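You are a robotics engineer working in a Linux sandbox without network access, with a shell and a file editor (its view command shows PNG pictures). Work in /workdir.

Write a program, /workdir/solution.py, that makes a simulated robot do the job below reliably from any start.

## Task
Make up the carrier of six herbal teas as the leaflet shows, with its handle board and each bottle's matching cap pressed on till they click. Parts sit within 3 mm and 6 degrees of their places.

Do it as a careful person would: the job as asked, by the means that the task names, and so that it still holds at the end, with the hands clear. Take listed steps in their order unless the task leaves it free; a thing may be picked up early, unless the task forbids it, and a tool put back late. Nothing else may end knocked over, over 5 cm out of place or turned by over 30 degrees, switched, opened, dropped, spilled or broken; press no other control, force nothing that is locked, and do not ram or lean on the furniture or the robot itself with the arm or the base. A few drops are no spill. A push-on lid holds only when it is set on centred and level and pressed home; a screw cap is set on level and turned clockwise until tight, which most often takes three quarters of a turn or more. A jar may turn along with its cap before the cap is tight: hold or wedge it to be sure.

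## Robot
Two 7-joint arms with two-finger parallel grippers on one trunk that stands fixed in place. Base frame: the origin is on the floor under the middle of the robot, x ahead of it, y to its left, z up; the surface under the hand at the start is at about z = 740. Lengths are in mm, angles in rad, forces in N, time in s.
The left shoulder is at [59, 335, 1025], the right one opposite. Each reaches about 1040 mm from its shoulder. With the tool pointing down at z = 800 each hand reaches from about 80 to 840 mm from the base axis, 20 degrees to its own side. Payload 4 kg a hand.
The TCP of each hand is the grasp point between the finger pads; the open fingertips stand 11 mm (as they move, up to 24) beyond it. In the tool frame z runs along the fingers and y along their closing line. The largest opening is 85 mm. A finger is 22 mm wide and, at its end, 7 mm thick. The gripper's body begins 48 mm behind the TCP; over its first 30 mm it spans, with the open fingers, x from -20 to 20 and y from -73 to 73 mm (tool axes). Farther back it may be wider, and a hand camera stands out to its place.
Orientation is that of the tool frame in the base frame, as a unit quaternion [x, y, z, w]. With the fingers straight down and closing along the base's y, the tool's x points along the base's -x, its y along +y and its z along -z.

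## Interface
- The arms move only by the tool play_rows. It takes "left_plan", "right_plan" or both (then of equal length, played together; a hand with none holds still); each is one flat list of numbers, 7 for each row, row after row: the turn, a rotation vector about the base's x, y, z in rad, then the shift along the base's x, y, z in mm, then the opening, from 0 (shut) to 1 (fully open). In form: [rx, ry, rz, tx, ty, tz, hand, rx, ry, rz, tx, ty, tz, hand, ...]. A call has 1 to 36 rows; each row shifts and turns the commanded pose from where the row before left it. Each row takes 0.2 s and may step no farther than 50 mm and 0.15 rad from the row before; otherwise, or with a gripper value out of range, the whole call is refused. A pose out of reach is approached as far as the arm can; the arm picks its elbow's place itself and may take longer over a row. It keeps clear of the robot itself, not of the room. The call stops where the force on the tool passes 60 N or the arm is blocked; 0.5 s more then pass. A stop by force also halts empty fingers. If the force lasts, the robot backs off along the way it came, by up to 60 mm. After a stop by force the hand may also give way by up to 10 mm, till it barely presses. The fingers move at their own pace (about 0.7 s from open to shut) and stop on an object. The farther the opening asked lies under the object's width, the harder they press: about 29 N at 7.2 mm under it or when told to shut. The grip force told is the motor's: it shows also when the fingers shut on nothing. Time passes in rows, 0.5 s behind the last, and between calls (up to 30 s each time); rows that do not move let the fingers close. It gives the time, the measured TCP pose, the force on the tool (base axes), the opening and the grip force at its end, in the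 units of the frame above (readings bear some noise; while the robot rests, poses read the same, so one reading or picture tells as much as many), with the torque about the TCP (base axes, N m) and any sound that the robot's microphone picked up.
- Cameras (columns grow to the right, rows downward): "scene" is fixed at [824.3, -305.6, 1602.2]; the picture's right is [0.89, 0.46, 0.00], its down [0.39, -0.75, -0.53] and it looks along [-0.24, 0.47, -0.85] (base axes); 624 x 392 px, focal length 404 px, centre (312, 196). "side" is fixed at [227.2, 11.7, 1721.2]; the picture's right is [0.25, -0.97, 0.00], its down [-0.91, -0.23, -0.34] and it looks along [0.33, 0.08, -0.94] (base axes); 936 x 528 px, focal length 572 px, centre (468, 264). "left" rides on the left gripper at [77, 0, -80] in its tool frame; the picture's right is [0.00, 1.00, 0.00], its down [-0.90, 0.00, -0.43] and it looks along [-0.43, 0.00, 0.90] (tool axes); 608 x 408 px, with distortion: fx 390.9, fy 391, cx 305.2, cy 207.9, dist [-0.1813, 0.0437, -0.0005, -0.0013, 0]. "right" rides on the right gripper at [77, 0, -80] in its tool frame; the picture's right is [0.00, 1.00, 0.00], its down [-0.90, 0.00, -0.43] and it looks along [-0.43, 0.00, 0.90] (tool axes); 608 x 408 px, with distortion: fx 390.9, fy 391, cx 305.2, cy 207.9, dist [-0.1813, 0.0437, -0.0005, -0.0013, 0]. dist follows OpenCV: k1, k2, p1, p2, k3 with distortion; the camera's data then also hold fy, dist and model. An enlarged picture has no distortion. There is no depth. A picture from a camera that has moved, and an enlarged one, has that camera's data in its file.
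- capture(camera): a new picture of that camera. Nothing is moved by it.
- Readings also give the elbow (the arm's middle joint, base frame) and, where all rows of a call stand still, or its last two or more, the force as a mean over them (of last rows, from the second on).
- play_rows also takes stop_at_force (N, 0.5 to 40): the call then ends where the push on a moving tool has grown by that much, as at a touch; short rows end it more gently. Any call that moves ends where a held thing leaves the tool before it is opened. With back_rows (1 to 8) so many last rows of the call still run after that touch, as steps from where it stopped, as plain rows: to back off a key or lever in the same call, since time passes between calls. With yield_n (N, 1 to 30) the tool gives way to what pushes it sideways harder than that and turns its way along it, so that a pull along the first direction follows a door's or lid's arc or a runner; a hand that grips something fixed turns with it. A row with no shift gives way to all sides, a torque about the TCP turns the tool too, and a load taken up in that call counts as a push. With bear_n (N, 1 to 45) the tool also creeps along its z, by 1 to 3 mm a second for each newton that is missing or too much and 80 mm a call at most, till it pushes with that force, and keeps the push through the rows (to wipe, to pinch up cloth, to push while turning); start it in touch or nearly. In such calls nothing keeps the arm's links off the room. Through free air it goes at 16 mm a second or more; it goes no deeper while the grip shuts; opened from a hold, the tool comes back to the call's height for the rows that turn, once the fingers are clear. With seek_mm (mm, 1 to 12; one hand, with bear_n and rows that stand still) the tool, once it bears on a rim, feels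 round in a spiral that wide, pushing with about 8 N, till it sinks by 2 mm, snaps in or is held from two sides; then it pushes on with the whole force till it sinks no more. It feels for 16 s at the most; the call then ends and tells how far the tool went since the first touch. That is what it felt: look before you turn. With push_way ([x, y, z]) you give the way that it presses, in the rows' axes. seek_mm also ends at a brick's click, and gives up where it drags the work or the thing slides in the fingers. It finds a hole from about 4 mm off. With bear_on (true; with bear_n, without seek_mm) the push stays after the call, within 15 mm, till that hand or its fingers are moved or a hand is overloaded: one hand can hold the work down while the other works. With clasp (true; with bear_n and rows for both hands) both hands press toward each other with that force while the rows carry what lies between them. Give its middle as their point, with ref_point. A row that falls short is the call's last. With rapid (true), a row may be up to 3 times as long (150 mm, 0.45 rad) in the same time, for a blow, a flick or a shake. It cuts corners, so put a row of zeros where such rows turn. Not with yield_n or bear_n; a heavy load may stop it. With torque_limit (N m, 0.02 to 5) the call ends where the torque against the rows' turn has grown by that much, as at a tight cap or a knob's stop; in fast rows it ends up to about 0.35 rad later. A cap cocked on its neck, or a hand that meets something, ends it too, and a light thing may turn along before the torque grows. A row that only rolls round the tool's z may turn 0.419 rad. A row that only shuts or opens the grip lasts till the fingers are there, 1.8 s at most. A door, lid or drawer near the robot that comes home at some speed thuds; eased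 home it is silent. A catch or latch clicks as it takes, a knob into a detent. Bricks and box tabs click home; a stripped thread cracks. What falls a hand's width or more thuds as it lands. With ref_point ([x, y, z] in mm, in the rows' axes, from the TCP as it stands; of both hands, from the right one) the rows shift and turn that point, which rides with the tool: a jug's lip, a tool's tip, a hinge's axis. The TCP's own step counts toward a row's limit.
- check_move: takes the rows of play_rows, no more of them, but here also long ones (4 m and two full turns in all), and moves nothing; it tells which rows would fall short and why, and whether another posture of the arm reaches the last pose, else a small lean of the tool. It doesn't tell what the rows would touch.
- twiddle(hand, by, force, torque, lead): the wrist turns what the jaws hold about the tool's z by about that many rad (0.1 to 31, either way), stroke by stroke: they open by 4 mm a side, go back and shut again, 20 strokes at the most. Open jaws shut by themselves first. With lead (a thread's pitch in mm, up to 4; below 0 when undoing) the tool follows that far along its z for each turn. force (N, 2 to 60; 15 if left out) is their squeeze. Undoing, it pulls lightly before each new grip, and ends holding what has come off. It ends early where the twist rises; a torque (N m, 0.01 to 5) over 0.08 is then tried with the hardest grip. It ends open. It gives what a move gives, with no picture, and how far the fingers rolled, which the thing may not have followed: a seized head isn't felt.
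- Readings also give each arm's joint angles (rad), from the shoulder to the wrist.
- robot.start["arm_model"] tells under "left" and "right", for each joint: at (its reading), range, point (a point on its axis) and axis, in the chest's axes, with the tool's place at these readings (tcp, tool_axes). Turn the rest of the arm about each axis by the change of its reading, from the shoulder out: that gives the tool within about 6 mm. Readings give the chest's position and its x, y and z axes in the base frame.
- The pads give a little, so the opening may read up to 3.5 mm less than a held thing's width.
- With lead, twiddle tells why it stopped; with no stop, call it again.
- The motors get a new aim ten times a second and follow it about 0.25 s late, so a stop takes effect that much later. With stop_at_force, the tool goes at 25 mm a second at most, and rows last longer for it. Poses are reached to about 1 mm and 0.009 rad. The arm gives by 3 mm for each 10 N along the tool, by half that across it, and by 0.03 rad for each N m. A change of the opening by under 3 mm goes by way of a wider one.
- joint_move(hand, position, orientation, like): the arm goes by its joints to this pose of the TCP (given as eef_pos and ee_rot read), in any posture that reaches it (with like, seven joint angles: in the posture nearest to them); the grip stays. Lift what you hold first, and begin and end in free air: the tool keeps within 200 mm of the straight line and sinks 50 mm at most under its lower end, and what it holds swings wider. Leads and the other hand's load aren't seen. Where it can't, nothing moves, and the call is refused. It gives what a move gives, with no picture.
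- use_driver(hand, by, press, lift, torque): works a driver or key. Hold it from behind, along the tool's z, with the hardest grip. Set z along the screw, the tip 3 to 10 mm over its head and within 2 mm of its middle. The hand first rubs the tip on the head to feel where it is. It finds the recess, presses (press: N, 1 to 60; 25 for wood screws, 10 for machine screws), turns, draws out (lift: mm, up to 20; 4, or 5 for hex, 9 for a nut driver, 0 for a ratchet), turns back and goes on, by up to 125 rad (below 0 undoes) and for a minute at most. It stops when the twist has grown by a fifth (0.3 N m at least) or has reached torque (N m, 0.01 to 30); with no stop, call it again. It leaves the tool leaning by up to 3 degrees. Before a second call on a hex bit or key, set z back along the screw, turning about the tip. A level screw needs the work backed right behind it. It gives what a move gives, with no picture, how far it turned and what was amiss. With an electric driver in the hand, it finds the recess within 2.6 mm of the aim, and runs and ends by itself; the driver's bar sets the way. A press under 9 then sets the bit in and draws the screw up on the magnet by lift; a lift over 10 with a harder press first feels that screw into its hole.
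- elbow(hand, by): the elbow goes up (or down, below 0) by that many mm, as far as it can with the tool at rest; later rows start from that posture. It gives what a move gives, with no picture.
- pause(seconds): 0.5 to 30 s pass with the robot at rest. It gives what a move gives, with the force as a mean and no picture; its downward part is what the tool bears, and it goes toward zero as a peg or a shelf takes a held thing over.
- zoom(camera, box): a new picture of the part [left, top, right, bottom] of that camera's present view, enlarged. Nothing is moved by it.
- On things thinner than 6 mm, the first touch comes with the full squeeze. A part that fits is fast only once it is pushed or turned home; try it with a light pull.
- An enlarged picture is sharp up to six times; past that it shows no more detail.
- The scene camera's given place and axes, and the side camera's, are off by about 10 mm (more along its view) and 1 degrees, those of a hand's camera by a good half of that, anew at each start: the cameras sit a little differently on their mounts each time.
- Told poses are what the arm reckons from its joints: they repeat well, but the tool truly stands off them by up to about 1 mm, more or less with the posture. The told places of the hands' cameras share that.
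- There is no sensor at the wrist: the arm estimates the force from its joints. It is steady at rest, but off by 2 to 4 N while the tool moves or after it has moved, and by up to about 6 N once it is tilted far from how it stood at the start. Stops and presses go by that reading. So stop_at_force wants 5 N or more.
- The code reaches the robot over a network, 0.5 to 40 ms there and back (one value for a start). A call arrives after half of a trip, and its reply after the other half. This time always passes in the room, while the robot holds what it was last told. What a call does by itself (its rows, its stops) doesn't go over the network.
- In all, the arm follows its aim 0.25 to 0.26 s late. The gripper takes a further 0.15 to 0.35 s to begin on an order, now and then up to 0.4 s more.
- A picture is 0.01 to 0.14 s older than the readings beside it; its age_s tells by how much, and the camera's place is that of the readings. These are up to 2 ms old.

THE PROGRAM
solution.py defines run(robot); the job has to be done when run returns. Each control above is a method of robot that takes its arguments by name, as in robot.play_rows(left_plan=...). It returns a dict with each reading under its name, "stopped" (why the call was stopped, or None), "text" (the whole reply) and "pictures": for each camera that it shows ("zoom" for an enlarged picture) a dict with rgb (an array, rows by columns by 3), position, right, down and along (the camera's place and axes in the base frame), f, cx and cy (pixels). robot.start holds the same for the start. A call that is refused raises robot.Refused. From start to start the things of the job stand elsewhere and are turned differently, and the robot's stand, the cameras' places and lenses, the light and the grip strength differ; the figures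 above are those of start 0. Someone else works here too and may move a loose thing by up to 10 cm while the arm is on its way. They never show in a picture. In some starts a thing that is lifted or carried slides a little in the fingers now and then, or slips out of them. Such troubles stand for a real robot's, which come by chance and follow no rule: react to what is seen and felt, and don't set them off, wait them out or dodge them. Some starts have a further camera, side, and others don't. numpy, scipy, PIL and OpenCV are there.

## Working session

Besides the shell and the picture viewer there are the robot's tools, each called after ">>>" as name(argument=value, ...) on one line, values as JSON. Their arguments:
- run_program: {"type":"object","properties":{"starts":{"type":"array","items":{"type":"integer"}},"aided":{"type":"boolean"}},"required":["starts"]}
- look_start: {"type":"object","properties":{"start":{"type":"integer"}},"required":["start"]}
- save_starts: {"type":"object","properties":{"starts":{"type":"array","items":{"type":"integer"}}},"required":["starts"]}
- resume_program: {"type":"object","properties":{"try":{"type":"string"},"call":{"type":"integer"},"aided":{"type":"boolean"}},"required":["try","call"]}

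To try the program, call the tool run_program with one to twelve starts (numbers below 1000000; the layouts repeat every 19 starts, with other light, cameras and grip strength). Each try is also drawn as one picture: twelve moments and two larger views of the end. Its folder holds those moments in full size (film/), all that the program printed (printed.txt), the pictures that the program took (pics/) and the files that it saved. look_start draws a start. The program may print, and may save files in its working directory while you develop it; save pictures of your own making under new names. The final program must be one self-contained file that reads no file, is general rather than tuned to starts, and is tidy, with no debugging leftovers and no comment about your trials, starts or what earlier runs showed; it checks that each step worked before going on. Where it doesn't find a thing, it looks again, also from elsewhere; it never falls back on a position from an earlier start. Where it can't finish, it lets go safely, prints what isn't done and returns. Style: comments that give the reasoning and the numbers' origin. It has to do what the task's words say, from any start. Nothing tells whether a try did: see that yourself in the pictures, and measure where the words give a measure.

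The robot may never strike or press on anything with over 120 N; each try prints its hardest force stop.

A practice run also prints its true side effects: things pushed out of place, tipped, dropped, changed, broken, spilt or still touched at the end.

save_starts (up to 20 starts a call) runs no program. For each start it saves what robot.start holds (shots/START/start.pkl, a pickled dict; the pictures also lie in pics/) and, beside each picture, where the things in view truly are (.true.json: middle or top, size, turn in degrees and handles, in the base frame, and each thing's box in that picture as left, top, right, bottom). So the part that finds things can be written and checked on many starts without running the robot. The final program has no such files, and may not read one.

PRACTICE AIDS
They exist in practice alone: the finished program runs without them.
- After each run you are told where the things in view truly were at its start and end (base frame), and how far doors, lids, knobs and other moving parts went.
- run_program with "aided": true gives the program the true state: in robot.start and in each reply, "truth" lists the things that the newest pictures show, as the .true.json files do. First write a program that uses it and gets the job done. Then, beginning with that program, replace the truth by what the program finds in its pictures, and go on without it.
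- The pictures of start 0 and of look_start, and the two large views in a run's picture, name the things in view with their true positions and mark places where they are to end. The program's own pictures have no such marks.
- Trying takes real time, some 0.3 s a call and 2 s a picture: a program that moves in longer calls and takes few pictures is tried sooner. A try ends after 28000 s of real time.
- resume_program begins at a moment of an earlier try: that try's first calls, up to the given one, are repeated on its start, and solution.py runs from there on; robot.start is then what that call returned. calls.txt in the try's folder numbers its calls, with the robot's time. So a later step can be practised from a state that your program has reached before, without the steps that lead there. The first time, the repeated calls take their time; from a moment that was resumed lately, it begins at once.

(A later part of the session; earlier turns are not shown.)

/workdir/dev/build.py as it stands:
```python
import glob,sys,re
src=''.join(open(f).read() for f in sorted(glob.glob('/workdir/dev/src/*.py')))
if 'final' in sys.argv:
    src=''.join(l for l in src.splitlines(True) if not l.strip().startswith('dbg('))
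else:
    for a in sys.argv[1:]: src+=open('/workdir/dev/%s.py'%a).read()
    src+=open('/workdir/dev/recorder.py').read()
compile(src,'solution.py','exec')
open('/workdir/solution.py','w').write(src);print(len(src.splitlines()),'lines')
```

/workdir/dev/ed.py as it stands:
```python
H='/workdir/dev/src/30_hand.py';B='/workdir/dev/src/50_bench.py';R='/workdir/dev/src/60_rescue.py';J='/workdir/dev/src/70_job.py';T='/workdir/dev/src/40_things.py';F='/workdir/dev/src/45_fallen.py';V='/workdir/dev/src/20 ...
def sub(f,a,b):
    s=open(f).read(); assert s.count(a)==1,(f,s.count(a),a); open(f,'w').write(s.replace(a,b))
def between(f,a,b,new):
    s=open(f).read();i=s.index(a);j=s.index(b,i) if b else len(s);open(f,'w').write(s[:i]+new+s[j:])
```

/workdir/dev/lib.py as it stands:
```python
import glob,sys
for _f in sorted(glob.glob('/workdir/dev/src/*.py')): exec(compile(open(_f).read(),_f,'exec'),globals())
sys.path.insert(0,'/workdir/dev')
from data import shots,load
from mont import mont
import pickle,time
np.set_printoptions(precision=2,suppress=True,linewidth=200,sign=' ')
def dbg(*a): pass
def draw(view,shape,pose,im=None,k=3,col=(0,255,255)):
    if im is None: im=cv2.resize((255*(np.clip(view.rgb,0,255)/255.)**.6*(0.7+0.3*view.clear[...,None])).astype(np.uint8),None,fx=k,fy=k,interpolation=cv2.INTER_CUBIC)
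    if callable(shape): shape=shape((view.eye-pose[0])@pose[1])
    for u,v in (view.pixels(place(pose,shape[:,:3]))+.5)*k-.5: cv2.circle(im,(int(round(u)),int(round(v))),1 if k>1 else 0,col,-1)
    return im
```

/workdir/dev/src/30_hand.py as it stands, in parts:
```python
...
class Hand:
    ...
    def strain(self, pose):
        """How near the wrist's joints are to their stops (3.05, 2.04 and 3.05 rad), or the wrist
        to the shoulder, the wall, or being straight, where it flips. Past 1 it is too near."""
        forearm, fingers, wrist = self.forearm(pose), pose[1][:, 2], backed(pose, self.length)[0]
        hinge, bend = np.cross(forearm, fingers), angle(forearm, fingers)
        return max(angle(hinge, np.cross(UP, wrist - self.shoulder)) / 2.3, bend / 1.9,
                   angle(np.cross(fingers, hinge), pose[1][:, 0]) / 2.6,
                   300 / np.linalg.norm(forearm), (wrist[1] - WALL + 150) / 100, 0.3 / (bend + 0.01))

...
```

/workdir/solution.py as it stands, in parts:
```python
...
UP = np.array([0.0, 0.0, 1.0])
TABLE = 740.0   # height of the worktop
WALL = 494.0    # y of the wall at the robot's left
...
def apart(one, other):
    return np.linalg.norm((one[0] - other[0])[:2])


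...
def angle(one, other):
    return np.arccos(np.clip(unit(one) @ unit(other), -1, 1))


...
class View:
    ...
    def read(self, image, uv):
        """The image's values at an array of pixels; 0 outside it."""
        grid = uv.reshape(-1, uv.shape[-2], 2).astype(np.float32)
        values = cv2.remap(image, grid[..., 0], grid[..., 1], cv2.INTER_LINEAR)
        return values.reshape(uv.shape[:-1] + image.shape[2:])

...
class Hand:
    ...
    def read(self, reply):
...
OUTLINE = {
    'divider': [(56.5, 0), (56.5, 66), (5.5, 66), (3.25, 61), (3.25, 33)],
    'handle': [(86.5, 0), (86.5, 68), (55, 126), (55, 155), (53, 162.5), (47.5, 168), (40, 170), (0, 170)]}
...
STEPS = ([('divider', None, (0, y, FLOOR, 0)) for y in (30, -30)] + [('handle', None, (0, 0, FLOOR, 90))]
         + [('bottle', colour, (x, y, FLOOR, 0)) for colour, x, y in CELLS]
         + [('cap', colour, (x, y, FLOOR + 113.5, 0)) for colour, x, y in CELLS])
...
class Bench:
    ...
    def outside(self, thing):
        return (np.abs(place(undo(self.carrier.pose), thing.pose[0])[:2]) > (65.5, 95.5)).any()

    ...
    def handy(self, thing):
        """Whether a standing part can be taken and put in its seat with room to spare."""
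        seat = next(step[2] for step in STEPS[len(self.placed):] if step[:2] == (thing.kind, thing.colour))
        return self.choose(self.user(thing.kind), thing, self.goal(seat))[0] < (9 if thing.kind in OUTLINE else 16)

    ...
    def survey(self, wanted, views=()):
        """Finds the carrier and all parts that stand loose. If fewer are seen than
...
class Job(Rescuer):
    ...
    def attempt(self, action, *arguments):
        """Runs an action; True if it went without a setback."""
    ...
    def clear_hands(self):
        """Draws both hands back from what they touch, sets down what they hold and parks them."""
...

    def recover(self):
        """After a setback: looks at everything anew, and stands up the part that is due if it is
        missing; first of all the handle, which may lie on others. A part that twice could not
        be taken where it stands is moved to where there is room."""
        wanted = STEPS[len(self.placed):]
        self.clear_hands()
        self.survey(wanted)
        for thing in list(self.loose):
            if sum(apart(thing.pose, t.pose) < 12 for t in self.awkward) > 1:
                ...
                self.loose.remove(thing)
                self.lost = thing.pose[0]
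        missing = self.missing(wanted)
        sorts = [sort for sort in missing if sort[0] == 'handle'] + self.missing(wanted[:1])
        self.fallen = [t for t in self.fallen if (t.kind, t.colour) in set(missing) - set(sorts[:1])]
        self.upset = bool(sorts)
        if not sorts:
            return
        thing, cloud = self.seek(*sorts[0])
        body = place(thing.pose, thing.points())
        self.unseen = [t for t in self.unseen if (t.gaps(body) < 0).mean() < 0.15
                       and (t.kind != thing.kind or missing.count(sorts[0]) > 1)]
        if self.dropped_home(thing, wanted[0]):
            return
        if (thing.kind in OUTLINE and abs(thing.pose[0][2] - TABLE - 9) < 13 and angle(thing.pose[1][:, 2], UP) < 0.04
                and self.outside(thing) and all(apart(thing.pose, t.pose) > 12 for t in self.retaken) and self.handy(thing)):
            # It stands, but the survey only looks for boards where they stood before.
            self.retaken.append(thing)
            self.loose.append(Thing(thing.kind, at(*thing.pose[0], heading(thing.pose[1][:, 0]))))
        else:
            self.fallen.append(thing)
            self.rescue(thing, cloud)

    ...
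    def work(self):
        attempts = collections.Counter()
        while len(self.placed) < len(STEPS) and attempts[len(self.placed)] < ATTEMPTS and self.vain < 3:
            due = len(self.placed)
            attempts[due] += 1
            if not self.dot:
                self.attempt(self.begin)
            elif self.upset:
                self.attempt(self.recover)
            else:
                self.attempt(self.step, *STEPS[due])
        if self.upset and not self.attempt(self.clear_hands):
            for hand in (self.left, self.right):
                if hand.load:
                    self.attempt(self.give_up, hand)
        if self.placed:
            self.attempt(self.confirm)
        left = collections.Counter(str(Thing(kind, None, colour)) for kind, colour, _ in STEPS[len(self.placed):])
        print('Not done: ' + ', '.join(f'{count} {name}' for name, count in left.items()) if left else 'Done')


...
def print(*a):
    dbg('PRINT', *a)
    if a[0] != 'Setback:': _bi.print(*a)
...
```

```bash
cd /workdir/dev; cat > e4.py <<'EOF'
from ed import *
sub(H,"(wrist[1] - WALL + 150) / 100","(wrist[1] - WALL + 160) / 100")
between(J,"    def recover(self):","        thing, cloud = self.seek",'''    def stuck(self):
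        """The sort of a standing part that twice could not be taken where it is, if there is
        one. From now on it counts as fallen, so that it is moved to where there is room."""
        for thing in self.loose:
            elsewhere = [t for t in self.awkward if apart(thing.pose, t.pose) > 12]
            if len(self.awkward) - len(elsewhere) > 1:
                self.awkward, self.lost = elsewhere, thing.pose[0]
                self.loose.remove(thing)
                return [(thing.kind, thing.colour)]
        return []

    def recover(self, thorough):
        """After a setback: looks at everything anew and stands up one part, if one is needed.
        The handle may lie on others, so it comes early. A part that is not yet due can wait
        till others have made room, unless the step keeps failing: then it may be in the way."""
        wanted = STEPS[len(self.placed):]
        self.clear_hands()
        self.survey(wanted)
        stuck, missing = self.stuck(), self.missing(wanted)
        sorts = stuck + [s for s in missing if s[0] == 'handle'] + self.missing(wanted[:1]) + missing * thorough
        self.fallen = [t for t in self.fallen if (t.kind, t.colour) in set(missing) - set(sorts[:1])]
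        self.upset = bool(sorts)
        if not sorts:
            return
''')
sub(J,"self.attempt(self.recover)\n","self.attempt(self.recover, setbacks[due] > 1)\n")
sub(J,"""            else:
                self.attempt(self.step, *STEPS[due])
""","""            elif not self.attempt(self.step, *STEPS[due]):
                setbacks[due] += 1
""")
sub(J,"        attempts = collections.Counter()\n","        attempts, setbacks = collections.Counter(), collections.Counter()\n")
between(J,"        if (thing.kind in OUTLINE and abs(thing.pose[0][2]","            # It stands, but",'''        stands = abs(thing.pose[0][2] - TABLE - 9) < 13 and angle(thing.pose[1][:, 2], UP) < 0.04
        new = not stuck and all(apart(thing.pose, t.pose) > 12 for t in self.retaken)
        if thing.kind in OUTLINE and stands and new and self.outside(thing) and self.handy(thing):
''')
EOF
python e4.py; cd ..; python dev/build.py final; sed -n '/^class Job/,$p' solution.py | sed -n '/def step/,$p'
```

```text
1968 lines
    def step(self, kind, colour, seat):
        left, right, goal = self.left, self.right, self.goal(seat)
        hand = self.user(kind)
        dividers = [t for t in self.loose if t.kind == 'divider']
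        if kind == 'divider' and any(t.kind == 'handle' and apart(t.pose, d.pose) < 70 for t in self.loose for d in dividers):
            # The handle stands too close beside the last divider: the right hand holds it
            # out of the way, toward the robot and just over the caps.
            if min(self.choose(left, t, goal)[0] for t in dividers) > 12:
                self.park(left)
                self.take(right, 'handle', None, self.goal(STEPS[2][2]))
                self.travel(right, (right.aim[0] + (-120, -85, 28), right.aim[1]))
        if kind == 'handle':
            self.park(left)
            back = right.aim[0] + (0, 125, 0), right.aim[1]     # it is not raised beside the other job's things
            if right.load and self.clearance(place(back, right.load_points())) > 12:
                right.go(back, pace=30)
        if not hand.load:
            self.take(hand, kind, colour, goal)
        self.put(hand, seat)
        if kind == 'handle':
            self.park(right)

    def attempt(self, action, *arguments):
        """Runs an action; True if it went without a setback."""
        try:
            action(*arguments)
            return True
        except (Setback, self.robot.Refused) as setback:
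            print('Setback:', str(setback)[:75])
            self.upset = True
            if getattr(setback, 'place', None) is not None:
                self.lost = setback.place
            return False

    def retire(self, hand):
        if hand.load and hand.source:
            self.lay_back(hand)
        elif hand.load:
            self.set_down(hand)
        self.park(hand)

    def clear_hands(self):
        """Draws both hands back from what they touch, sets down what they hold and parks them."""
        hands = sorted((self.left, self.right), key=lambda hand: hand.load is not None)
        for hand in hands:
            if not hand.load:
                hand.grip(min(WIDE, max(hand.ask, hand.opening + 15)))
                self.attempt(hand.go, hand.within_reach(backed(hand.aim, 30)))
        # If one can't get away, the other may have been in its way.
        for hand in [hand for hand in hands if not self.attempt(self.retire, hand)]:
            self.retire(hand)

    def give_up(self, hand):
        """Lowers a load that found no free place till it rests on something, and lets go."""
        hand.feel(7, (place(hand.pose, hand.load_points())[:, 2].min() - TABLE + 10, 4))
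        hand.let_go(min(WIDE, hand.width + 12))
        hand.go(hand.within_reach(backed(hand.pose, 60)), pace=12)
        self.park(hand)

    def dropped_home(self, thing, step):
        """Whether a part has dropped into the seat that was due. One that snaps in is pressed on."""
        goal, hand, snaps = self.goal(step[2]), self.user(thing.kind), thing.kind in ('handle', 'cap')
        if ((thing.kind, thing.colour) != step[:2] or angle(thing.pose[1][:, 2], UP) > 0.12
                or apart(thing.pose, goal) > 6 or not -6 < (thing.pose[0] - goal[0])[2] < 6 + 8 * snaps):
            return False
        if snaps:
            top = place(goal, (0, 0, HEIGHT[thing.kind]))
            self.press_on(hand, hand.within_reach(raised((top, tool(0, 0)), 4)), 0, 22)
            proud = place(hand.pose, hand_points(0))[:, 2].min() - top[2]
            hand.go(hand.within_reach(raised(hand.aim, 25)), pace=12)
            if proud > 3:
                return False
        self.seat(thing, goal)
        return True

    def stuck(self):
        """The sort of a standing part that twice could not be taken where it is, if there is
        one. From now on it counts as fallen, so that it is moved to where there is room."""
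        for thing in self.loose:
            elsewhere = [t for t in self.awkward if apart(thing.pose, t.pose) > 12]
            if len(self.awkward) - len(elsewhere) > 1:
                self.awkward, self.lost = elsewhere, thing.pose[0]
                self.loose.remove(thing)
                return [(thing.kind, thing.colour)]
        return []

    def recover(self, thorough):
        """After a setback: looks at everything anew and stands up one part, if one is needed.
        The handle may lie on others, so it comes early. A part that is not yet due can wait
        till others have made room, unless the step keeps failing: then it may be in the way."""
        wanted = STEPS[len(self.placed):]
        self.clear_hands()
        self.survey(wanted)
        stuck, missing = self.stuck(), self.missing(wanted)
        sorts = stuck + [s for s in missing if s[0] == 'handle'] + self.missing(wanted[:1]) + missing * thorough
        self.fallen = [t for t in self.fallen if (t.kind, t.colour) in set(missing) - set(sorts[:1])]
        self.upset = bool(sorts)
        if not sorts:
            return
        thing, cloud = self.seek(*sorts[0])
        body = place(thing.pose, thing.points())
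        self.unseen = [t for t in self.unseen if (t.gaps(body) < 0).mean() < 0.15
                       and (t.kind != thing.kind or missing.count(sorts[0]) > 1)]
        if self.dropped_home(thing, wanted[0]):
            return
        stands = abs(thing.pose[0][2] - TABLE - 9) < 13 and angle(thing.pose[1][:, 2], UP) < 0.04
        new = not stuck and all(apart(thing.pose, t.pose) > 12 for t in self.retaken)
        if thing.kind in OUTLINE and stands and new and self.outside(thing) and self.handy(thing):
            # It stands, but the survey only looks for boards where they stood before.
            self.retaken.append(thing)
            self.loose.append(Thing(thing.kind, at(*thing.pose[0], heading(thing.pose[1][:, 0]))))
        else:
            self.fallen.append(thing)
            self.rescue(thing, cloud)

    def confirm(self):
        """The placed parts that a last look from above shows where they belong; a bottle is under its cap."""
        x, y, _ = self.carrier.pose[0]
        views = [self.look_from(self.left, x + dx, y, 1120, tilt) for dx, tilt in ((-50, 15), (0, 25), (50, 30))]
        self.park(self.left)
        for thing in self.placed:
            if thing.kind in ('cap', 'handle'):
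                pose, agree = max((thing.fitted([view], lattice((6, 1), (6, 1), 0, 0, 0, 0)) for view in views),
                                  key=lambda found: found[1])
                if agree < 0.45:
                    print(f'Not confirmed: the {thing} is not seen in its place')

    def begin(self):
        views = [] if self.left.posture else [self.unfold(hand) for hand in (self.right, self.left)][1]
        self.survey(STEPS, views)
        self.dot = self.find_dot()

    def work(self):
        attempts, setbacks = collections.Counter(), collections.Counter()
        while len(self.placed) < len(STEPS) and attempts[len(self.placed)] < ATTEMPTS and self.vain < 3:
            due = len(self.placed)
            attempts[due] += 1
            if not self.dot:
                self.attempt(self.begin)
            elif self.upset:
                self.attempt(self.recover, setbacks[due] > 1)
            elif not self.attempt(self.step, *STEPS[due]):
                setbacks[due] += 1
        if self.upset and not self.attempt(self.clear_hands):
            for hand in (self.left, self.right):
                if hand.load:
                    self.attempt(self.give_up, hand)
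        if self.placed:
            self.attempt(self.confirm)
        left = collections.Counter(str(Thing(kind, None, colour)) for kind, colour, _ in STEPS[len(self.placed):])
        print('Not done: ' + ', '.join(f'{count} {name}' for name, count in left.items()) if left else 'Done')


def run(robot):
    Job(robot).work()
```

```bash
cd /workdir; awk 'length>112 {print NR": "$0}' solution.py; python - <<'EOF'
import ast,collections,re
src=open('/workdir/solution.py').read();t=ast.parse(src)
names=collections.Counter(re.findall(r'[A-Za-z_]\w*',src))
top={n.name for n in t.body if isinstance(n,(ast.FunctionDef,ast.ClassDef))}
for n in ast.walk(t):
    if isinstance(n,ast.FunctionDef):
        if names[n.name]<2 : print('unused def',n.name)
        st={x.id for x in ast.walk(n) if isinstance(x,ast.Name) and isinstance(x.ctx,ast.Store)}|{a.arg for a in n.args.args}
        ld={x.id for x in ast.walk(n) if isinstance(x,ast.Name) and isinstance(x.ctx,ast.Load)}
        u=st-ld-{'_','self'}
        if u: print('unused in',n.name,u)
        if st&top: print('shadow in',n.name,st&top)
for n in t.body:
    if isinstance(n,ast.Assign):
        for x in ast.walk(n.targets[0]):
            if isinstance(x,ast.Name) and names[x.id]<2: print('unused const',x.id)
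EOF
```

```text
299:     hsv = cv2.cvtColor(np.asarray(rgb, np.float32)[None], cv2.COLOR_RGB2HSV)[0] if len(rgb) else np.zeros((0, 3))
316: PARK = {'left': (np.array([340.0, 350, 1090]), tool(0, 0)), 'right': (np.array([360.0, -420, 1090]), tool(0, 0))}
458:                     self.aim = self.aim[0] + way * ((self.pose[0] - self.aim[0]) @ way) / (way @ way), self.aim[1]
561:     'rack': [((0, 0, -2), (56, 57, 2), False), ((50, 0, 7), (6, 57, 7), False), ((-50, 0, 7), (6, 57, 7), False)],
654:         return max((fit(views, self.edges, self.mix, pose, slack) for pose in starts), key=lambda found: found[1])
667:                 points = np.vstack([ring(r, z)[:, :3] for r, z in ((21, 98), (22.5, 95), (25.3, 73.5), (25.3, 22.5))])
669:                 points = points[points[:, :2] @ eye[:2] / 25 - 25 > np.where(points[:, 2] > 90, -10, 0.35 * eye[2] - 25)]
733:     starts = search(views, top[top[:, 2] == HEIGHT[kind]], WOOD, TABLE + 4, (720, -80), 150, np.arange(-45, 46, 2.0), 4)
785:     flat = cv2.undistortPointsIter(np.stack([u, v], -1).reshape(-1, 1, 2), matrix, np.array(lens['dist'], float),
796:             coarse = view.pixels(first.eye + drop * rays[2::4, 2::4] - 0.5 * drop * (rays[2::4, 2::4] - rays[1::4, 1::4]))
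865:     return np.vstack([ring(r, z)[:, :3] for r, _, z, *_ in path(*[(r, 0, z) for r, z in PROFILE[kind][0][1:]], step=2)])
896:     cells = np.stack(np.meshgrid(*[np.arange(a, b + 12, 2.0) for a, b in zip(corner, model.max(0))], indexing='ij'), -1)
920:         if all(np.linalg.norm(places[k] - p) + 60 * np.linalg.norm(axes[k, :, 2] - a[:, 2]) > 12 for p, a in found):
991:             poses += [pose for _, pose in search(views, top[top[:, 2] == HEIGHT[kind]], WOOD, middle[2] - HEIGHT[kind],
998:     return max([(judge(views, thing, known), thing) for thing in things] + [(0, None)], key=lambda found: found[0])
1055:         return [t for t in (self.carrier, self.rack) if t] + self.loose + self.unseen + self.fallen + self.placed
1101:                     best = min(best, (cost + put[0] + take[0], grip, take[1], put[1]), key=lambda found: found[0])
1107:         return self.choose(self.user(thing.kind), thing, self.goal(seat))[0] < (9 if thing.kind in OUTLINE else 16)
1122:         low = (TABLE + 32, TABLE + 92) if goal and hand.load and hand.load.kind in OUTLINE and hand.first else ()
1124:             way = hand.route(*(hand.within_reach(raised(p, under(height, p))) for p in (hand.aim, goal or hand.aim)))
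1156:         for y, axes in ((150 if left else -220, tool(yaw, 5)), (320 if left else -380, tool(0, 5 if left else 15))):
1205:         spot, views = place(self.carrier.pose, [-65.5, 80, 37] + lattice(0, (3, 1.5), (3, 1.5))), list(self.views)
1285:             rise = [np.abs(view.read(view.rgb, uv + d) - view.read(view.rgb, uv - d)).mean(1) for d in 2 * np.eye(2)]
1313:                 agree, thing = find_fallen(nearest(views, view.eye, 6), points, kind, colour, known, [thing.pose])
1332:             room = min(self.clearance(points, thing), tree.query(points, distance_upper_bound=12)[0].min() - 1.5)
1337:                 lever = np.linalg.norm((place(thing.pose, pinch.middle) - thing.middle())[:2]) * (thing.kind == 'bottle')
1342:                 ways += [(cost + hand.strain(pose) + 10 / (10 + hand.spare(pose)), hand, pinch) for hand in hands]
1424:         agree, pose = max(fits + [(fit(views, edges, None, pivot, (1, 0.7, 1, 0.01, 0.01, 0.01))[1] + 0.04, pivot)],
1437:             pinch, pose = self.meeting(giver, thing.kind, given._replace(pose=backed(undo(giver.hold), -tip(given.width))))
1462:         low, high = (cKDTree(some[:, :2]).query(feet)[0].min(1) for some in (others, others[others[:, 2] > TABLE + 30]))
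1463:         cost = 50 / np.clip(low, 1, 30) + 250 / np.clip(high, 1, 110) + np.linalg.norm(places[:, :2] - hand.aim[0][:2], axis=1) / 300
1469:             if (hand.spare(raised(there, 30)) > 0 and hand.strain(there) < 1 and bare(self.views, place(pose, around))
1484:             hand.go(hand.within_reach(raised(hand.carrying(pose), 60)), raised(hand.carrying(pose), 28), pace=20)
1530:             return np.exp(-plan.query((body + shift)[:, :2])[0] / 25).mean() + (afar + np.linalg.norm(shift) / 3) / 300
1544:         for shift in sorted((s for s in lattice((135, 15), (135, 15), 0) if np.linalg.norm(s) > 25), key=crowding):
1649:             hidden = [hull for t in self.placed + self.loose for hull in t.hulls(TABLE + HEIGHT['carrier'] + 13)]
1721:         hand.load, hand.hold, hand.width, hand.source = thing, join(undo(view.tool), thing.pose), WIDTH[kind], None
1738:         pose, agree = bottle.fitted([view.without(hand.load.hulls() + hidden)], lattice((5, 0.5), (5, 0.5), 0, 0, 0, 0))
1781:         self.travel(hand, waiting((goal[0] - [0, 110 * (kind == 'handle'), 0], goal[1] @ load.turn)), above=True)
1799:             hand.go(hand.carrying(raised(aim, ENTRY[kind] + (60 if kind == 'cap' else 16))), waiting(goal), pace=10)
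1818:         if kind == 'divider' and any(t.kind == 'handle' and apart(t.pose, d.pose) < 70 for t in self.loose for d in dividers):
1932:         views = [self.look_from(self.left, x + dx, y, 1120, tilt) for dx, tilt in ((-50, 15), (0, 25), (50, 30))]
1963:         left = collections.Counter(str(Thing(kind, None, colour)) for kind, colour, _ in STEPS[len(self.placed):])
shadow in fit {'along'}
shadow in search {'along'}
unused in pad_edges {'eye'}
unused def cap_outline
unused in find_bottles {'score'}
shadow in guesses {'nearest', 'spread'}
unused def run
shadow in __init__ {'place'}
shadow in across {'along'}
unused def __str__
shadow in match {'spread'}
unused in confirm {'pose'}
```

```bash
cd /workdir; cat dev/replay.py; python dev/build.py drop boards; cp solution.py dev/sol019.py
```

```text
"""replays a recorded run through the current source; stops (raises Stop) when call `until` is asked for"""
from lib import *
class Stop(BaseException): pass
class Replay:
    class Refused(Exception): pass
    def __init__(s,d,until):
        s.L=load(d);s.start=s.L[0][3];s.n=0;s.until=until
    def __getattr__(s,name):
        def call(**k):
            s.n+=1
            if s.n>=s.until or s.n>=len(s.L): raise Stop()
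            n,nm,kk,r=s.L[s.n]
            if nm!=name: print('DIVERGED at',n,nm,name);raise Stop()
            if 'refused' in r: raise s.Refused(r['refused'])
            return r
        return call
def replay(d,until,extra=None):
    import lib
    if extra: exec(open('/workdir/dev/%s.py'%extra).read(),lib.__dict__)
    r=Replay(d,until);job=lib.Job(r)
    try: job.work()
    except Stop: pass
    job.robot=job.left.robot=job.right.robot=None
    return job,r
2083 lines
```

>>> run_program(starts=[73,74,75,76,77,78,79,80,81,82], aided=true)

```text
start 73: the program ran to its end; ended at 488 s after 272 calls; force stops 0; side effects: none; picture: runs/019_start73/film.png
truly, at the start (base frame, mm): wooden bottle carrier middle [616.0, 119.0, 771.0], turned -84.0 degrees; short divider middle [749.0, -35.0, 777.0], turned 0.0 degrees; short divider middle [749.0, -75.0, 777.0], turned 0.0 degrees; yellow tea bottle middle [538.0, 296.0, 802.0], turned -17.0 degrees; yellow tea bottle middle [737.0, 383.0, 802.0], turned 26.0 degrees; red tea bottle middle [788.0, 241.0, 802.0], turned 10.0 degrees; red tea bottle middle [630.0, 386.0, 802.0], turned 6.0 degrees; green tea bottle middle [673.0, 293.0, 802.0], turned -3.0 degrees; green tea bottle middle [510.0, 385.0, 802.0], turned 11.0 degrees; handle board middle [749.0, -115.0, 829.0], turned 0.0 degrees; yellow bottle cap middle [482.0, 47.0, 747.0], turned 112.0 degrees; yellow bottle cap middle [475.0, -178.0, 747.0], turned 74.0 degrees; red bottle cap middle [385.0, -15.0, 747.0], turned 74.0 degrees; red bottle cap middle [520.0, -92.0, 747.0], turned 99.0 degrees; green bottle cap middle [707.0, -163.0, 747.0], turned 101.0 degrees; green bottle cap middle [482.0, -25.0, 747.0], turned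 79.0 degrees
truly, at the end (base frame, mm): wooden bottle carrier middle [616.0, 119.0, 771.0], turned -84.0 degrees; short divider middle [613.0, 149.0, 781.0], turned 6.0 degrees; short divider middle [620.0, 89.0, 781.0], turned 6.0 degrees; yellow tea bottle middle [538.0, 296.0, 802.0], turned -17.0 degrees; yellow tea bottle middle [737.0, 383.0, 802.0], turned 26.0 degrees; red tea bottle middle [788.0, 241.0, 802.0], turned 10.0 degrees; red tea bottle middle [630.0, 386.0, 802.0], turned 6.0 degrees; green tea bottle middle [673.0, 293.0, 802.0], turned -3.0 degrees; handle board middle [616.0, 119.0, 833.0], turned -84.0 degrees; yellow bottle cap middle [482.0, 47.0, 747.0], turned 112.0 degrees; yellow bottle cap middle [475.0, -178.0, 747.0], turned 74.0 degrees; red bottle cap middle [385.0, -15.0, 747.0], turned 74.0 degrees; red bottle cap middle [520.0, -92.0, 747.0], turned 99.0 degrees; green bottle cap middle [707.0, -163.0, 747.0], turned 101.0 degrees; green bottle cap middle [482.0, -25.0, 747.0], turned 79.0 degrees; blue comb middle [634.0, -370.0, 761.0], turned 0.0 degrees
boards in

start 74: the program ran to its end; ended at 859 s after 475 calls; force stops 0; side effects: none; picture: runs/019_start74/film.png
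truly, at the start (base frame, mm): wooden bottle carrier middle [614.0, 106.0, 771.0], turned -87.0 degrees; short divider middle [749.0, -35.0, 777.0], turned 0.0 degrees; short divider middle [749.0, -75.0, 777.0], turned 0.0 degrees; yellow tea bottle middle [468.0, 211.0, 802.0], turned -65.0 degrees; yellow tea bottle middle [745.0, 387.0, 802.0], turned 32.0 degrees; red tea bottle middle [735.0, 292.0, 802.0], turned 47.0 degrees; red tea bottle middle [656.0, 405.0, 802.0], turned 9.0 degrees; green tea bottle middle [624.0, 316.0, 802.0], turned -9.0 degrees; green tea bottle middle [400.0, 323.0, 802.0], turned -27.0 degrees; handle board middle [749.0, -115.0, 829.0], turned 0.0 degrees; yellow bottle cap middle [482.0, 79.0, 747.0], turned 81.0 degrees; yellow bottle cap middle [508.0, -203.0, 747.0], turned 67.0 degrees; red bottle cap middle [396.0, -48.0, 747.0], turned 103.0 degrees; red bottle cap middle [466.0, 10.0, 747.0], turned 68.0 degrees; green bottle cap middle [478.0, -114.0, 747.0], turned 122.0 degrees; green bottle cap middle [594.0, -72.0, 747.0], turned 94.0 degrees
truly, at the end (base frame, mm): wooden bottle carrier middle [614.0, 106.0, 771.0], turned -87.0 degrees; short divider middle [612.0, 135.0, 781.0], turned 3.0 degrees; short divider middle [615.0, 75.0, 781.0], turned 3.0 degrees; yellow tea bottle middle [468.0, 211.0, 802.0], turned -65.0 degrees; yellow tea bottle middle [745.0, 387.0, 802.0], turned 32.0 degrees; red tea bottle middle [735.0, 292.0, 802.0], turned 47.0 degrees; red tea bottle middle [656.0, 405.0, 802.0], turned 9.0 degrees; green tea bottle middle [624.0, 316.0, 802.0], turned -9.0 degrees; green tea bottle middle [400.0, 323.0, 802.0], turned -27.0 degrees; handle board middle [614.0, 106.0, 833.0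], turned 93.0 degrees; yellow bottle cap middle [482.0, 79.0, 747.0], turned 81.0 degrees; yellow bottle cap middle [508.0, -206.0, 747.0], turned 70.0 degrees; red bottle cap middle [396.0, -48.0, 747.0], turned 103.0 degrees; red bottle cap middle [466.0, 10.0, 747.0], turned 68.0 degrees; green bottle cap middle [478.0, -114.0, 747.0], turned 122.0 degrees; green bottle cap middle [594.0, -72.0, 747.0], turned 94.0 degrees
boards in

start 75: the program ran to its end; ended at 1063 s after 588 calls; force stops 1, the hardest at 60 N; side effects: none; picture: runs/019_start75/film.png
truly, at the start (base frame, mm): wooden bottle carrier middle [654.0, 122.0, 771.0], turned -100.0 degrees; short divider middle [749.0, -35.0, 777.0], turned 0.0 degrees; short divider middle [749.0, -75.0, 777.0], turned 0.0 degrees; yellow tea bottle middle [507.0, 275.0, 802.0], turned -3.0 degrees; yellow tea bottle middle [712.0, 384.0, 802.0], turned 65.0 degrees; red tea bottle middle [719.0, 294.0, 802.0], turned 18.0 degrees; red tea bottle middle [616.0, 382.0, 802.0], turned 24.0 degrees; green tea bottle middle [618.0, 295.0, 802.0], turned 11.0 degrees; green tea bottle middle [468.0, 389.0, 802.0], turned 13.0 degrees; handle board middle [749.0, -115.0, 829.0], turned 0.0 degrees; yellow bottle cap middle [481.0, 82.0, 747.0], turned 62.0 degrees; yellow bottle cap middle [413.0, -49.0, 747.0], turned 89.0 degrees; red bottle cap middle [505.0, -135.0, 747.0], turned 90.0 degrees; red bottle cap middle [577.0, -21.0, 747.0], turned 84.0 degrees; green bottle cap middle [658.0, -191.0, 747.0], turned 104.0 degrees; green bottle cap middle [513.0, -57.0, 747.0], turned 124.0 degrees
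truly, at the end (base frame, mm): wooden bottle carrier middle [652.0, 121.0, 771.0], turned -104.0 degrees; short divider middle [659.0, 150.0, 781.0], turned -13.0 degrees; short divider middle [645.0, 93.0, 781.0], turned 166.0 degrees; yellow tea bottle middle [507.0, 275.0, 802.0], turned -3.0 degrees; yellow tea bottle middle [712.0, 384.0, 802.0], turned 65.0 degrees; red tea bottle middle [719.0, 294.0, 802.0], turned 18.0 degrees; red tea bottle middle [616.0, 382.0, 802.0], turned 24.0 degrees; green tea bottle middle [618.0, 295.0, 802.0], turned 11.0 degrees; green tea bottle middle [468.0, 389.0, 802.0], turned 13.0 degrees; handle board middle [652.0, 121.0, 833.0], turned 76.0 degrees; yellow bottle cap middle [481.0, 82.0, 747.0], turned 62.0 degrees; yellow bottle cap middle [413.0, -49.0, 747.0], turned 89.0 degrees; red bottle cap middle [505.0, -135.0, 747.0], turned 90.0 degrees; red bottle cap middle [577.0, -21.0, 747.0], turned 84.0 degrees; green bottle cap middle [658.0, -191.0, 747.0], turned 104.0 degrees; green bottle cap middle [513.0, -57.0, 747.0], turned 124.0 degrees
boards in

start 76: the program ran to its end; ended at 925 s after 479 calls; force stops 0; side effects: none; picture: runs/019_start76/film.png
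truly, at the start (base frame, mm): wooden bottle carrier middle [632.0, 126.0, 771.0], turned -95.0 degrees; short divider middle [749.0, -35.0, 777.0], turned 0.0 degrees; short divider middle [749.0, -75.0, 777.0], turned 0.0 degrees; yellow tea bottle middle [445.0, 190.0, 802.0], turned -4.0 degrees; yellow tea bottle middle [738.0, 405.0, 802.0], turned 34.0 degrees; red tea bottle middle [720.0, 289.0, 802.0], turned 9.0 degrees; red tea bottle middle [521.0, 288.0, 802.0], turned 50.0 degrees; green tea bottle middle [630.0, 303.0, 802.0], turned -11.0 degrees; green tea bottle middle [506.0, 373.0, 802.0], turned 14.0 degrees; handle board middle [749.0, -115.0, 829.0], turned 0.0 degrees; yellow bottle cap middle [575.0, -34.0, 747.0], turned 62.0 degrees; yellow bottle cap middle [444.0, -34.0, 747.0], turned 71.0 degrees; red bottle cap middle [503.0, -118.0, 747.0], turned 108.0 degrees; red bottle cap middle [514.0, -30.0, 747.0], turned 90.0 degrees; green bottle cap middle [626.0, -197.0, 747.0], turned 119.0 degrees; green bottle cap middle [599.0, -121.0, 747.0], turned 93.0 degrees
truly, at the end (base frame, mm): wooden bottle carrier middle [632.0, 126.0, 771.0], turned -95.0 degrees; short divider middle [630.0, 97.0, 781.0], turned 174.0 degrees; short divider middle [635.0, 157.0, 781.0], turned -5.0 degrees; yellow tea bottle middle [445.0, 190.0, 802.0], turned -4.0 degrees; yellow tea bottle middle [738.0, 405.0, 802.0], turned 34.0 degrees; red tea bottle middle [720.0, 289.0, 802.0], turned 9.0 degrees; red tea bottle middle [521.0, 288.0, 802.0], turned 50.0 degrees; green tea bottle middle [630.0, 303.0, 802.0], turned -11.0 degrees; green tea bottle middle [506.0, 373.0, 802.0], turned 14.0 degrees; handle board middle [632.0, 126.0,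 833.0], turned 84.0 degrees; yellow bottle cap middle [575.0, -34.0, 747.0], turned 62.0 degrees; yellow bottle cap middle [444.0, -34.0, 747.0], turned 71.0 degrees; red bottle cap middle [503.0, -118.0, 747.0], turned 108.0 degrees; red bottle cap middle [514.0, -30.0, 747.0], turned 90.0 degrees; green bottle cap middle [627.0, -197.0, 747.0], turned 117.0 degrees; green bottle cap middle [599.0, -121.0, 747.0], turned 93.0 degrees
boards in

start 77: the program ran to its end; ended at 427 s after 234 calls; force stops 0; side effects: none; picture: runs/019_start77/film.png
truly, at the start (base frame, mm): wooden bottle carrier middle [700.0, 107.0, 771.0], turned -82.0 degrees; short divider middle [749.0, -35.0, 777.0], turned 0.0 degrees; short divider middle [749.0, -75.0, 777.0], turned 0.0 degrees; yellow tea bottle middle [548.0, 186.0, 802.0], turned -64.0 degrees; yellow tea bottle middle [721.0, 387.0, 802.0], turned 47.0 degrees; red tea bottle middle [752.0, 296.0, 802.0], turned 30.0 degrees; red tea bottle middle [617.0, 420.0, 802.0], turned 1.0 degrees; green tea bottle middle [664.0, 280.0, 802.0], turned 4.0 degrees; green tea bottle middle [461.0, 271.0, 802.0], turned -7.0 degrees; handle board middle [749.0, -115.0, 829.0], turned 0.0 degrees; yellow bottle cap middle [577.0, 47.0, 747.0], turned 78.0 degrees; yellow bottle cap middle [503.0, -189.0, 747.0], turned 97.0 degrees; red bottle cap middle [526.0, -113.0, 747.0], turned 79.0 degrees; red bottle cap middle [404.0, 82.0, 747.0], turned 116.0 degrees; green bottle cap middle [667.0, -163.0, 747.0], turned 61.0 degrees; green bottle cap middle [492.0, -13.0, 747.0], turned 80.0 degrees
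truly, at the end (base frame, mm): wooden bottle carrier middle [700.0, 107.0, 771.0], turned -82.0 degrees; short divider middle [696.0, 136.0, 781.0], turned 8.0 degrees; short divider middle [704.0, 76.0, 781.0], turned 8.0 degrees; yellow tea bottle middle [548.0, 186.0, 802.0], turned -64.0 degrees; yellow tea bottle middle [721.0, 387.0, 802.0], turned 47.0 degrees; red tea bottle middle [752.0, 296.0, 802.0], turned 30.0 degrees; red tea bottle middle [617.0, 420.0, 802.0], turned 1.0 degrees; green tea bottle middle [664.0, 280.0, 802.0], turned 4.0 degrees; green tea bottle middle [461.0, 271.0, 802.0], turned -7.0 degrees; handle board middle [700.0, 107.0, 833.0], turned 98.0 degrees; yellow bottle cap middle [577.0, 47.0, 747.0], turned 78.0 degrees; yellow bottle cap middle [503.0, -189.0, 747.0], turned 97.0 degrees; red bottle cap middle [526.0, -113.0, 747.0], turned 79.0 degrees; red bottle cap middle [404.0, 82.0, 747.0], turned 116.0 degrees; green bottle cap middle [667.0, -163.0, 747.0], turned 61.0 degrees; green bottle cap middle [492.0, -13.0, 747.0], turned 80.0 degrees
boards in

start 78: the program ran to its end; ended at 815 s after 422 calls; force stops 0; side effects: none; picture: runs/019_start78/film.png
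truly, at the start (base frame, mm): wooden bottle carrier middle [650.0, 115.0, 771.0], turned -83.0 degrees; short divider middle [749.0, -35.0, 777.0], turned 0.0 degrees; short divider middle [749.0, -75.0, 777.0], turned 0.0 degrees; yellow tea bottle middle [483.0, 255.0, 802.0], turned -5.0 degrees; yellow tea bottle middle [751.0, 410.0, 802.0], turned 55.0 degrees; red tea bottle middle [721.0, 323.0, 802.0], turned 9.0 degrees; red tea bottle middle [643.0, 386.0, 802.0], turned 6.0 degrees; green tea bottle middle [554.0, 278.0, 802.0], turned -5.0 degrees; green tea bottle middle [476.0, 331.0, 802.0], turned 0.0 degrees; handle board middle [749.0, -115.0, 829.0], turned 0.0 degrees; yellow bottle cap middle [600.0, -34.0, 747.0], turned 95.0 degrees; yellow bottle cap middle [435.0, -178.0, 747.0], turned 66.0 degrees; red bottle cap middle [410.0, -11.0, 747.0], turned 74.0 degrees; red bottle cap middle [505.0, 44.0, 747.0], turned 58.0 degrees; green bottle cap middle [552.0, -186.0, 747.0], turned 98.0 degrees; green bottle cap middle [474.0, -36.0, 747.0], turned 102.0 degrees
truly, at the end (base frame, mm): wooden bottle carrier middle [650.0, 115.0, 771.0], turned -83.0 degrees; short divider middle [747.0, -64.0, 789.0], turned 0.0 degrees; short divider middle [749.0, -76.0, 777.0], turned 0.0 degrees; yellow tea bottle middle [483.0, 255.0, 802.0], turned -5.0 degrees; yellow tea bottle middle [751.0, 410.0, 802.0], turned 55.0 degrees; red tea bottle middle [721.0, 323.0, 802.0], turned 9.0 degrees; red tea bottle middle [643.0, 386.0, 802.0], turned 6.0 degrees; green tea bottle middle [554.0, 278.0, 802.0], turned -5.0 degrees; green tea bottle middle [476.0, 331.0, 802.0], turned 0.0 degrees; handle board middle [313.0, 32.0, 750.0], turned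 -72.0 degrees; yellow bottle cap middle [600.0, -34.0, 747.0], turned 95.0 degrees; yellow bottle cap middle [435.0, -177.0, 747.0], turned 65.0 degrees; red bottle cap middle [413.0, -17.0, 748.0], turned 77.0 degrees; red bottle cap middle [505.0, 44.0, 747.0], turned 58.0 degrees; green bottle cap middle [552.0, -187.0, 747.0], turned 98.0 degrees; green bottle cap middle [474.0, -36.0, 747.0], turned 102.0 degrees
Not done: 2 divider, 1 handle, 2 yellow bottle, 2 red bottle, 2 green bottle, 2 yellow cap, 2 red cap, 2 green cap

start 79: the program ran to its end; ended at 773 s after 414 calls; force stops 0; side effects: none; picture: runs/019_start79/film.png
truly, at the start (base frame, mm): wooden bottle carrier middle [671.0, 121.0, 771.0], turned -102.0 degrees; short divider middle [749.0, -35.0, 777.0], turned 0.0 degrees; short divider middle [749.0, -75.0, 777.0], turned 0.0 degrees; yellow tea bottle middle [460.0, 211.0, 802.0], turned -3.0 degrees; yellow tea bottle middle [804.0, 372.0, 802.0], turned 43.0 degrees; red tea bottle middle [710.0, 313.0, 802.0], turned 27.0 degrees; red tea bottle middle [609.0, 375.0, 802.0], turned -5.0 degrees; green tea bottle middle [535.0, 173.0, 802.0], turned 19.0 degrees; green tea bottle middle [538.0, 290.0, 802.0], turned 15.0 degrees; handle board middle [749.0, -115.0, 829.0], turned 0.0 degrees; yellow bottle cap middle [467.0, 59.0, 747.0], turned 115.0 degrees; yellow bottle cap middle [436.0, -117.0, 747.0], turned 91.0 degrees; red bottle cap middle [410.0, -50.0, 747.0], turned 52.0 degrees; red bottle cap middle [546.0, -23.0, 747.0], turned 91.0 degrees; green bottle cap middle [514.0, -181.0, 747.0], turned 124.0 degrees; green bottle cap middle [588.0, -136.0, 747.0], turned 92.0 degrees
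truly, at the end (base frame, mm): wooden bottle carrier middle [670.0, 121.0, 771.0], turned -102.0 degrees; short divider middle [663.0, 92.0, 781.0], turned -12.0 degrees; short divider middle [676.0, 150.0, 781.0], turned -12.0 degrees; yellow tea bottle middle [460.0, 211.0, 802.0], turned -3.0 degrees; yellow tea bottle middle [804.0, 372.0, 802.0], turned 43.0 degrees; red tea bottle middle [710.0, 313.0, 802.0], turned 27.0 degrees; red tea bottle middle [609.0, 375.0, 802.0], turned -5.0 degrees; green tea bottle middle [535.0, 173.0, 802.0], turned 19.0 degrees; green tea bottle middle [538.0, 290.0, 802.0], turned 15.0 degrees; handle board middle [670.0, 121.0, 833.0], turned 78.0 degrees; yellow bottle cap middle [467.0, 59.0, 747.0], turned 115.0 degrees; yellow bottle cap middle [436.0, -117.0, 747.0], turned 91.0 degrees; red bottle cap middle [410.0, -50.0, 747.0], turned 52.0 degrees; red bottle cap middle [482.0, 124.0, 747.0], turned -49.0 degrees; green bottle cap middle [514.0, -181.0, 747.0], turned 124.0 degrees; green bottle cap middle [588.0, -136.0, 747.0], turned 92.0 degrees
boards in

start 80: the program ran to its end; ended at 686 s after 383 calls; force stops 0; side effects: none; picture: runs/019_start80/film.png
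truly, at the start (base frame, mm): wooden bottle carrier middle [631.0, 123.0, 771.0], turned -82.0 degrees; short divider middle [749.0, -35.0, 777.0], turned 0.0 degrees; short divider middle [749.0, -75.0, 777.0], turned 0.0 degrees; yellow tea bottle middle [470.0, 278.0, 802.0], turned -62.0 degrees; yellow tea bottle middle [727.0, 390.0, 802.0], turned 59.0 degrees; red tea bottle middle [703.0, 290.0, 802.0], turned 46.0 degrees; red tea bottle middle [642.0, 429.0, 802.0], turned 17.0 degrees; green tea bottle middle [571.0, 303.0, 802.0], turned 1.0 degrees; green tea bottle middle [450.0, 366.0, 802.0], turned -38.0 degrees; handle board middle [753.0, -115.0, 829.0], turned 0.0 degrees; yellow bottle cap middle [476.0, 48.0, 747.0], turned 77.0 degrees; yellow bottle cap middle [457.0, -190.0, 747.0], turned 105.0 degrees; red bottle cap middle [505.0, -89.0, 747.0], turned 97.0 degrees; red bottle cap middle [574.0, -27.0, 747.0], turned 73.0 degrees; green bottle cap middle [598.0, -167.0, 747.0], turned 81.0 degrees; green bottle cap middle [624.0, -105.0, 747.0], turned 79.0 degrees
truly, at the end (base frame, mm): wooden bottle carrier middle [631.0, 123.0, 771.0], turned -82.0 degrees; short divider middle [636.0, 93.0, 781.0], turned -172.0 degrees; short divider middle [628.0, 153.0, 781.0], turned 8.0 degrees; yellow tea bottle middle [470.0, 278.0, 802.0], turned -62.0 degrees; yellow tea bottle middle [727.0, 390.0, 802.0], turned 59.0 degrees; red tea bottle middle [703.0, 290.0, 802.0], turned 46.0 degrees; red tea bottle middle [642.0, 429.0, 802.0], turned 17.0 degrees; green tea bottle middle [571.0, 303.0, 802.0], turned 1.0 degrees; green tea bottle middle [450.0, 366.0, 802.0], turned -38.0 degrees; handle board middle [631.0, 123.0,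 833.0], turned -82.0 degrees; yellow bottle cap middle [476.0, 48.0, 747.0], turned 77.0 degrees; yellow bottle cap middle [457.0, -190.0, 747.0], turned 105.0 degrees; red bottle cap middle [505.0, -89.0, 747.0], turned 97.0 degrees; red bottle cap middle [574.0, -27.0, 747.0], turned 73.0 degrees; green bottle cap middle [598.0, -167.0, 747.0], turned 81.0 degrees; green bottle cap middle [624.0, -110.0, 747.0], turned 77.0 degrees
boards in

start 81: the program ran to its end; ended at 486 s after 283 calls; force stops 0; side effects: none; picture: runs/019_start81/film.png
truly, at the start (base frame, mm): wooden bottle carrier middle [609.0, 114.0, 771.0], turned -101.0 degrees; short divider middle [749.0, -35.0, 777.0], turned 0.0 degrees; short divider middle [749.0, -75.0, 777.0], turned 0.0 degrees; yellow tea bottle middle [432.0, 223.0, 802.0], turned -28.0 degrees; yellow tea bottle middle [793.0, 385.0, 802.0], turned 47.0 degrees; red tea bottle middle [744.0, 226.0, 802.0], turned 40.0 degrees; red tea bottle middle [636.0, 423.0, 802.0], turned 20.0 degrees; green tea bottle middle [611.0, 275.0, 802.0], turned -21.0 degrees; green tea bottle middle [500.0, 323.0, 802.0], turned -30.0 degrees; handle board middle [749.0, -115.0, 829.0], turned 0.0 degrees; yellow bottle cap middle [483.0, 61.0, 747.0], turned 99.0 degrees; yellow bottle cap middle [449.0, -103.0, 747.0], turned 62.0 degrees; red bottle cap middle [599.0, -43.0, 747.0], turned 103.0 degrees; red bottle cap middle [448.0, -14.0, 747.0], turned 101.0 degrees; green bottle cap middle [515.0, -45.0, 747.0], turned 106.0 degrees; green bottle cap middle [607.0, -137.0, 747.0], turned 119.0 degrees
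truly, at the end (base frame, mm): wooden bottle carrier middle [609.0, 114.0, 771.0], turned -101.0 degrees; short divider middle [615.0, 144.0, 781.0], turned -11.0 degrees; short divider middle [604.0, 85.0, 781.0], turned -11.0 degrees; yellow tea bottle middle [432.0, 223.0, 802.0], turned -28.0 degrees; yellow tea bottle middle [793.0, 385.0, 802.0], turned 47.0 degrees; red tea bottle middle [744.0, 226.0, 802.0], turned 40.0 degrees; red tea bottle middle [636.0, 423.0, 802.0], turned 20.0 degrees; green tea bottle middle [611.0, 275.0, 802.0], turned -21.0 degrees; green tea bottle middle [500.0, 323.0, 802.0], turned -30.0 degrees; handle board middle [609.0, 114.0, 833.0], turned 79.0 degrees; yellow bottle cap middle [483.0, 61.0, 747.0], turned 99.0 degrees; yellow bottle cap middle [449.0, -103.0, 747.0], turned 62.0 degrees; red bottle cap middle [599.0, -43.0, 747.0], turned 103.0 degrees; red bottle cap middle [448.0, -14.0, 747.0], turned 101.0 degrees; green bottle cap middle [515.0, -45.0, 747.0], turned 106.0 degrees; green bottle cap middle [607.0, -137.0, 747.0], turned 119.0 degrees
boards in

start 82: the program ran to its end; ended at 1167 s after 625 calls; force stops 0; side effects: none; picture: runs/019_start82/film.png
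truly, at the start (base frame, mm): wooden bottle carrier middle [685.0, 117.0, 771.0], turned -98.0 degrees; short divider middle [749.0, -35.0, 777.0], turned 0.0 degrees; short divider middle [749.0, -75.0, 777.0], turned 0.0 degrees; yellow tea bottle middle [452.0, 230.0, 802.0], turned -73.0 degrees; yellow tea bottle middle [725.0, 406.0, 802.0], turned 51.0 degrees; red tea bottle middle [723.0, 289.0, 802.0], turned 39.0 degrees; red tea bottle middle [629.0, 420.0, 802.0], turned 48.0 degrees; green tea bottle middle [549.0, 247.0, 802.0], turned -16.0 degrees; green tea bottle middle [470.0, 361.0, 802.0], turned -40.0 degrees; handle board middle [749.0, -115.0, 829.0], turned 0.0 degrees; yellow bottle cap middle [647.0, -39.0, 747.0], turned 97.0 degrees; yellow bottle cap middle [420.0, -42.0, 747.0], turned 111.0 degrees; red bottle cap middle [517.0, -115.0, 747.0], turned 74.0 degrees; red bottle cap middle [547.0, 25.0, 747.0], turned 89.0 degrees; green bottle cap middle [688.0, -196.0, 747.0], turned 95.0 degrees; green bottle cap middle [613.0, -144.0, 747.0], turned 126.0 degrees
truly, at the end (base frame, mm): wooden bottle carrier middle [685.0, 117.0, 771.0], turned -98.0 degrees; short divider middle [681.0, 87.0, 781.0], turned 172.0 degrees; short divider middle [689.0, 146.0, 781.0], turned -8.0 degrees; yellow tea bottle middle [452.0, 230.0, 802.0], turned -73.0 degrees; yellow tea bottle middle [725.0, 406.0, 802.0], turned 51.0 degrees; red tea bottle middle [723.0, 289.0, 802.0], turned 39.0 degrees; red tea bottle middle [629.0, 420.0, 802.0], turned 48.0 degrees; green tea bottle middle [549.0, 247.0, 802.0], turned -16.0 degrees; green tea bottle middle [470.0, 361.0, 802.0], turned -40.0 degrees; handle board middle [685.0, 117.0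, 833.0], turned 82.0 degrees; yellow bottle cap middle [634.0, -43.0, 747.0], turned 98.0 degrees; yellow bottle cap middle [418.0, -51.0, 747.0], turned 106.0 degrees; red bottle cap middle [503.0, -101.0, 747.0], turned 79.0 degrees; red bottle cap middle [547.0, 25.0, 747.0], turned 89.0 degrees; green bottle cap middle [688.0, -196.0, 747.0], turned 95.0 degrees; green bottle cap middle [612.0, -73.0, 747.0], turned 123.0 degrees
boards in
```

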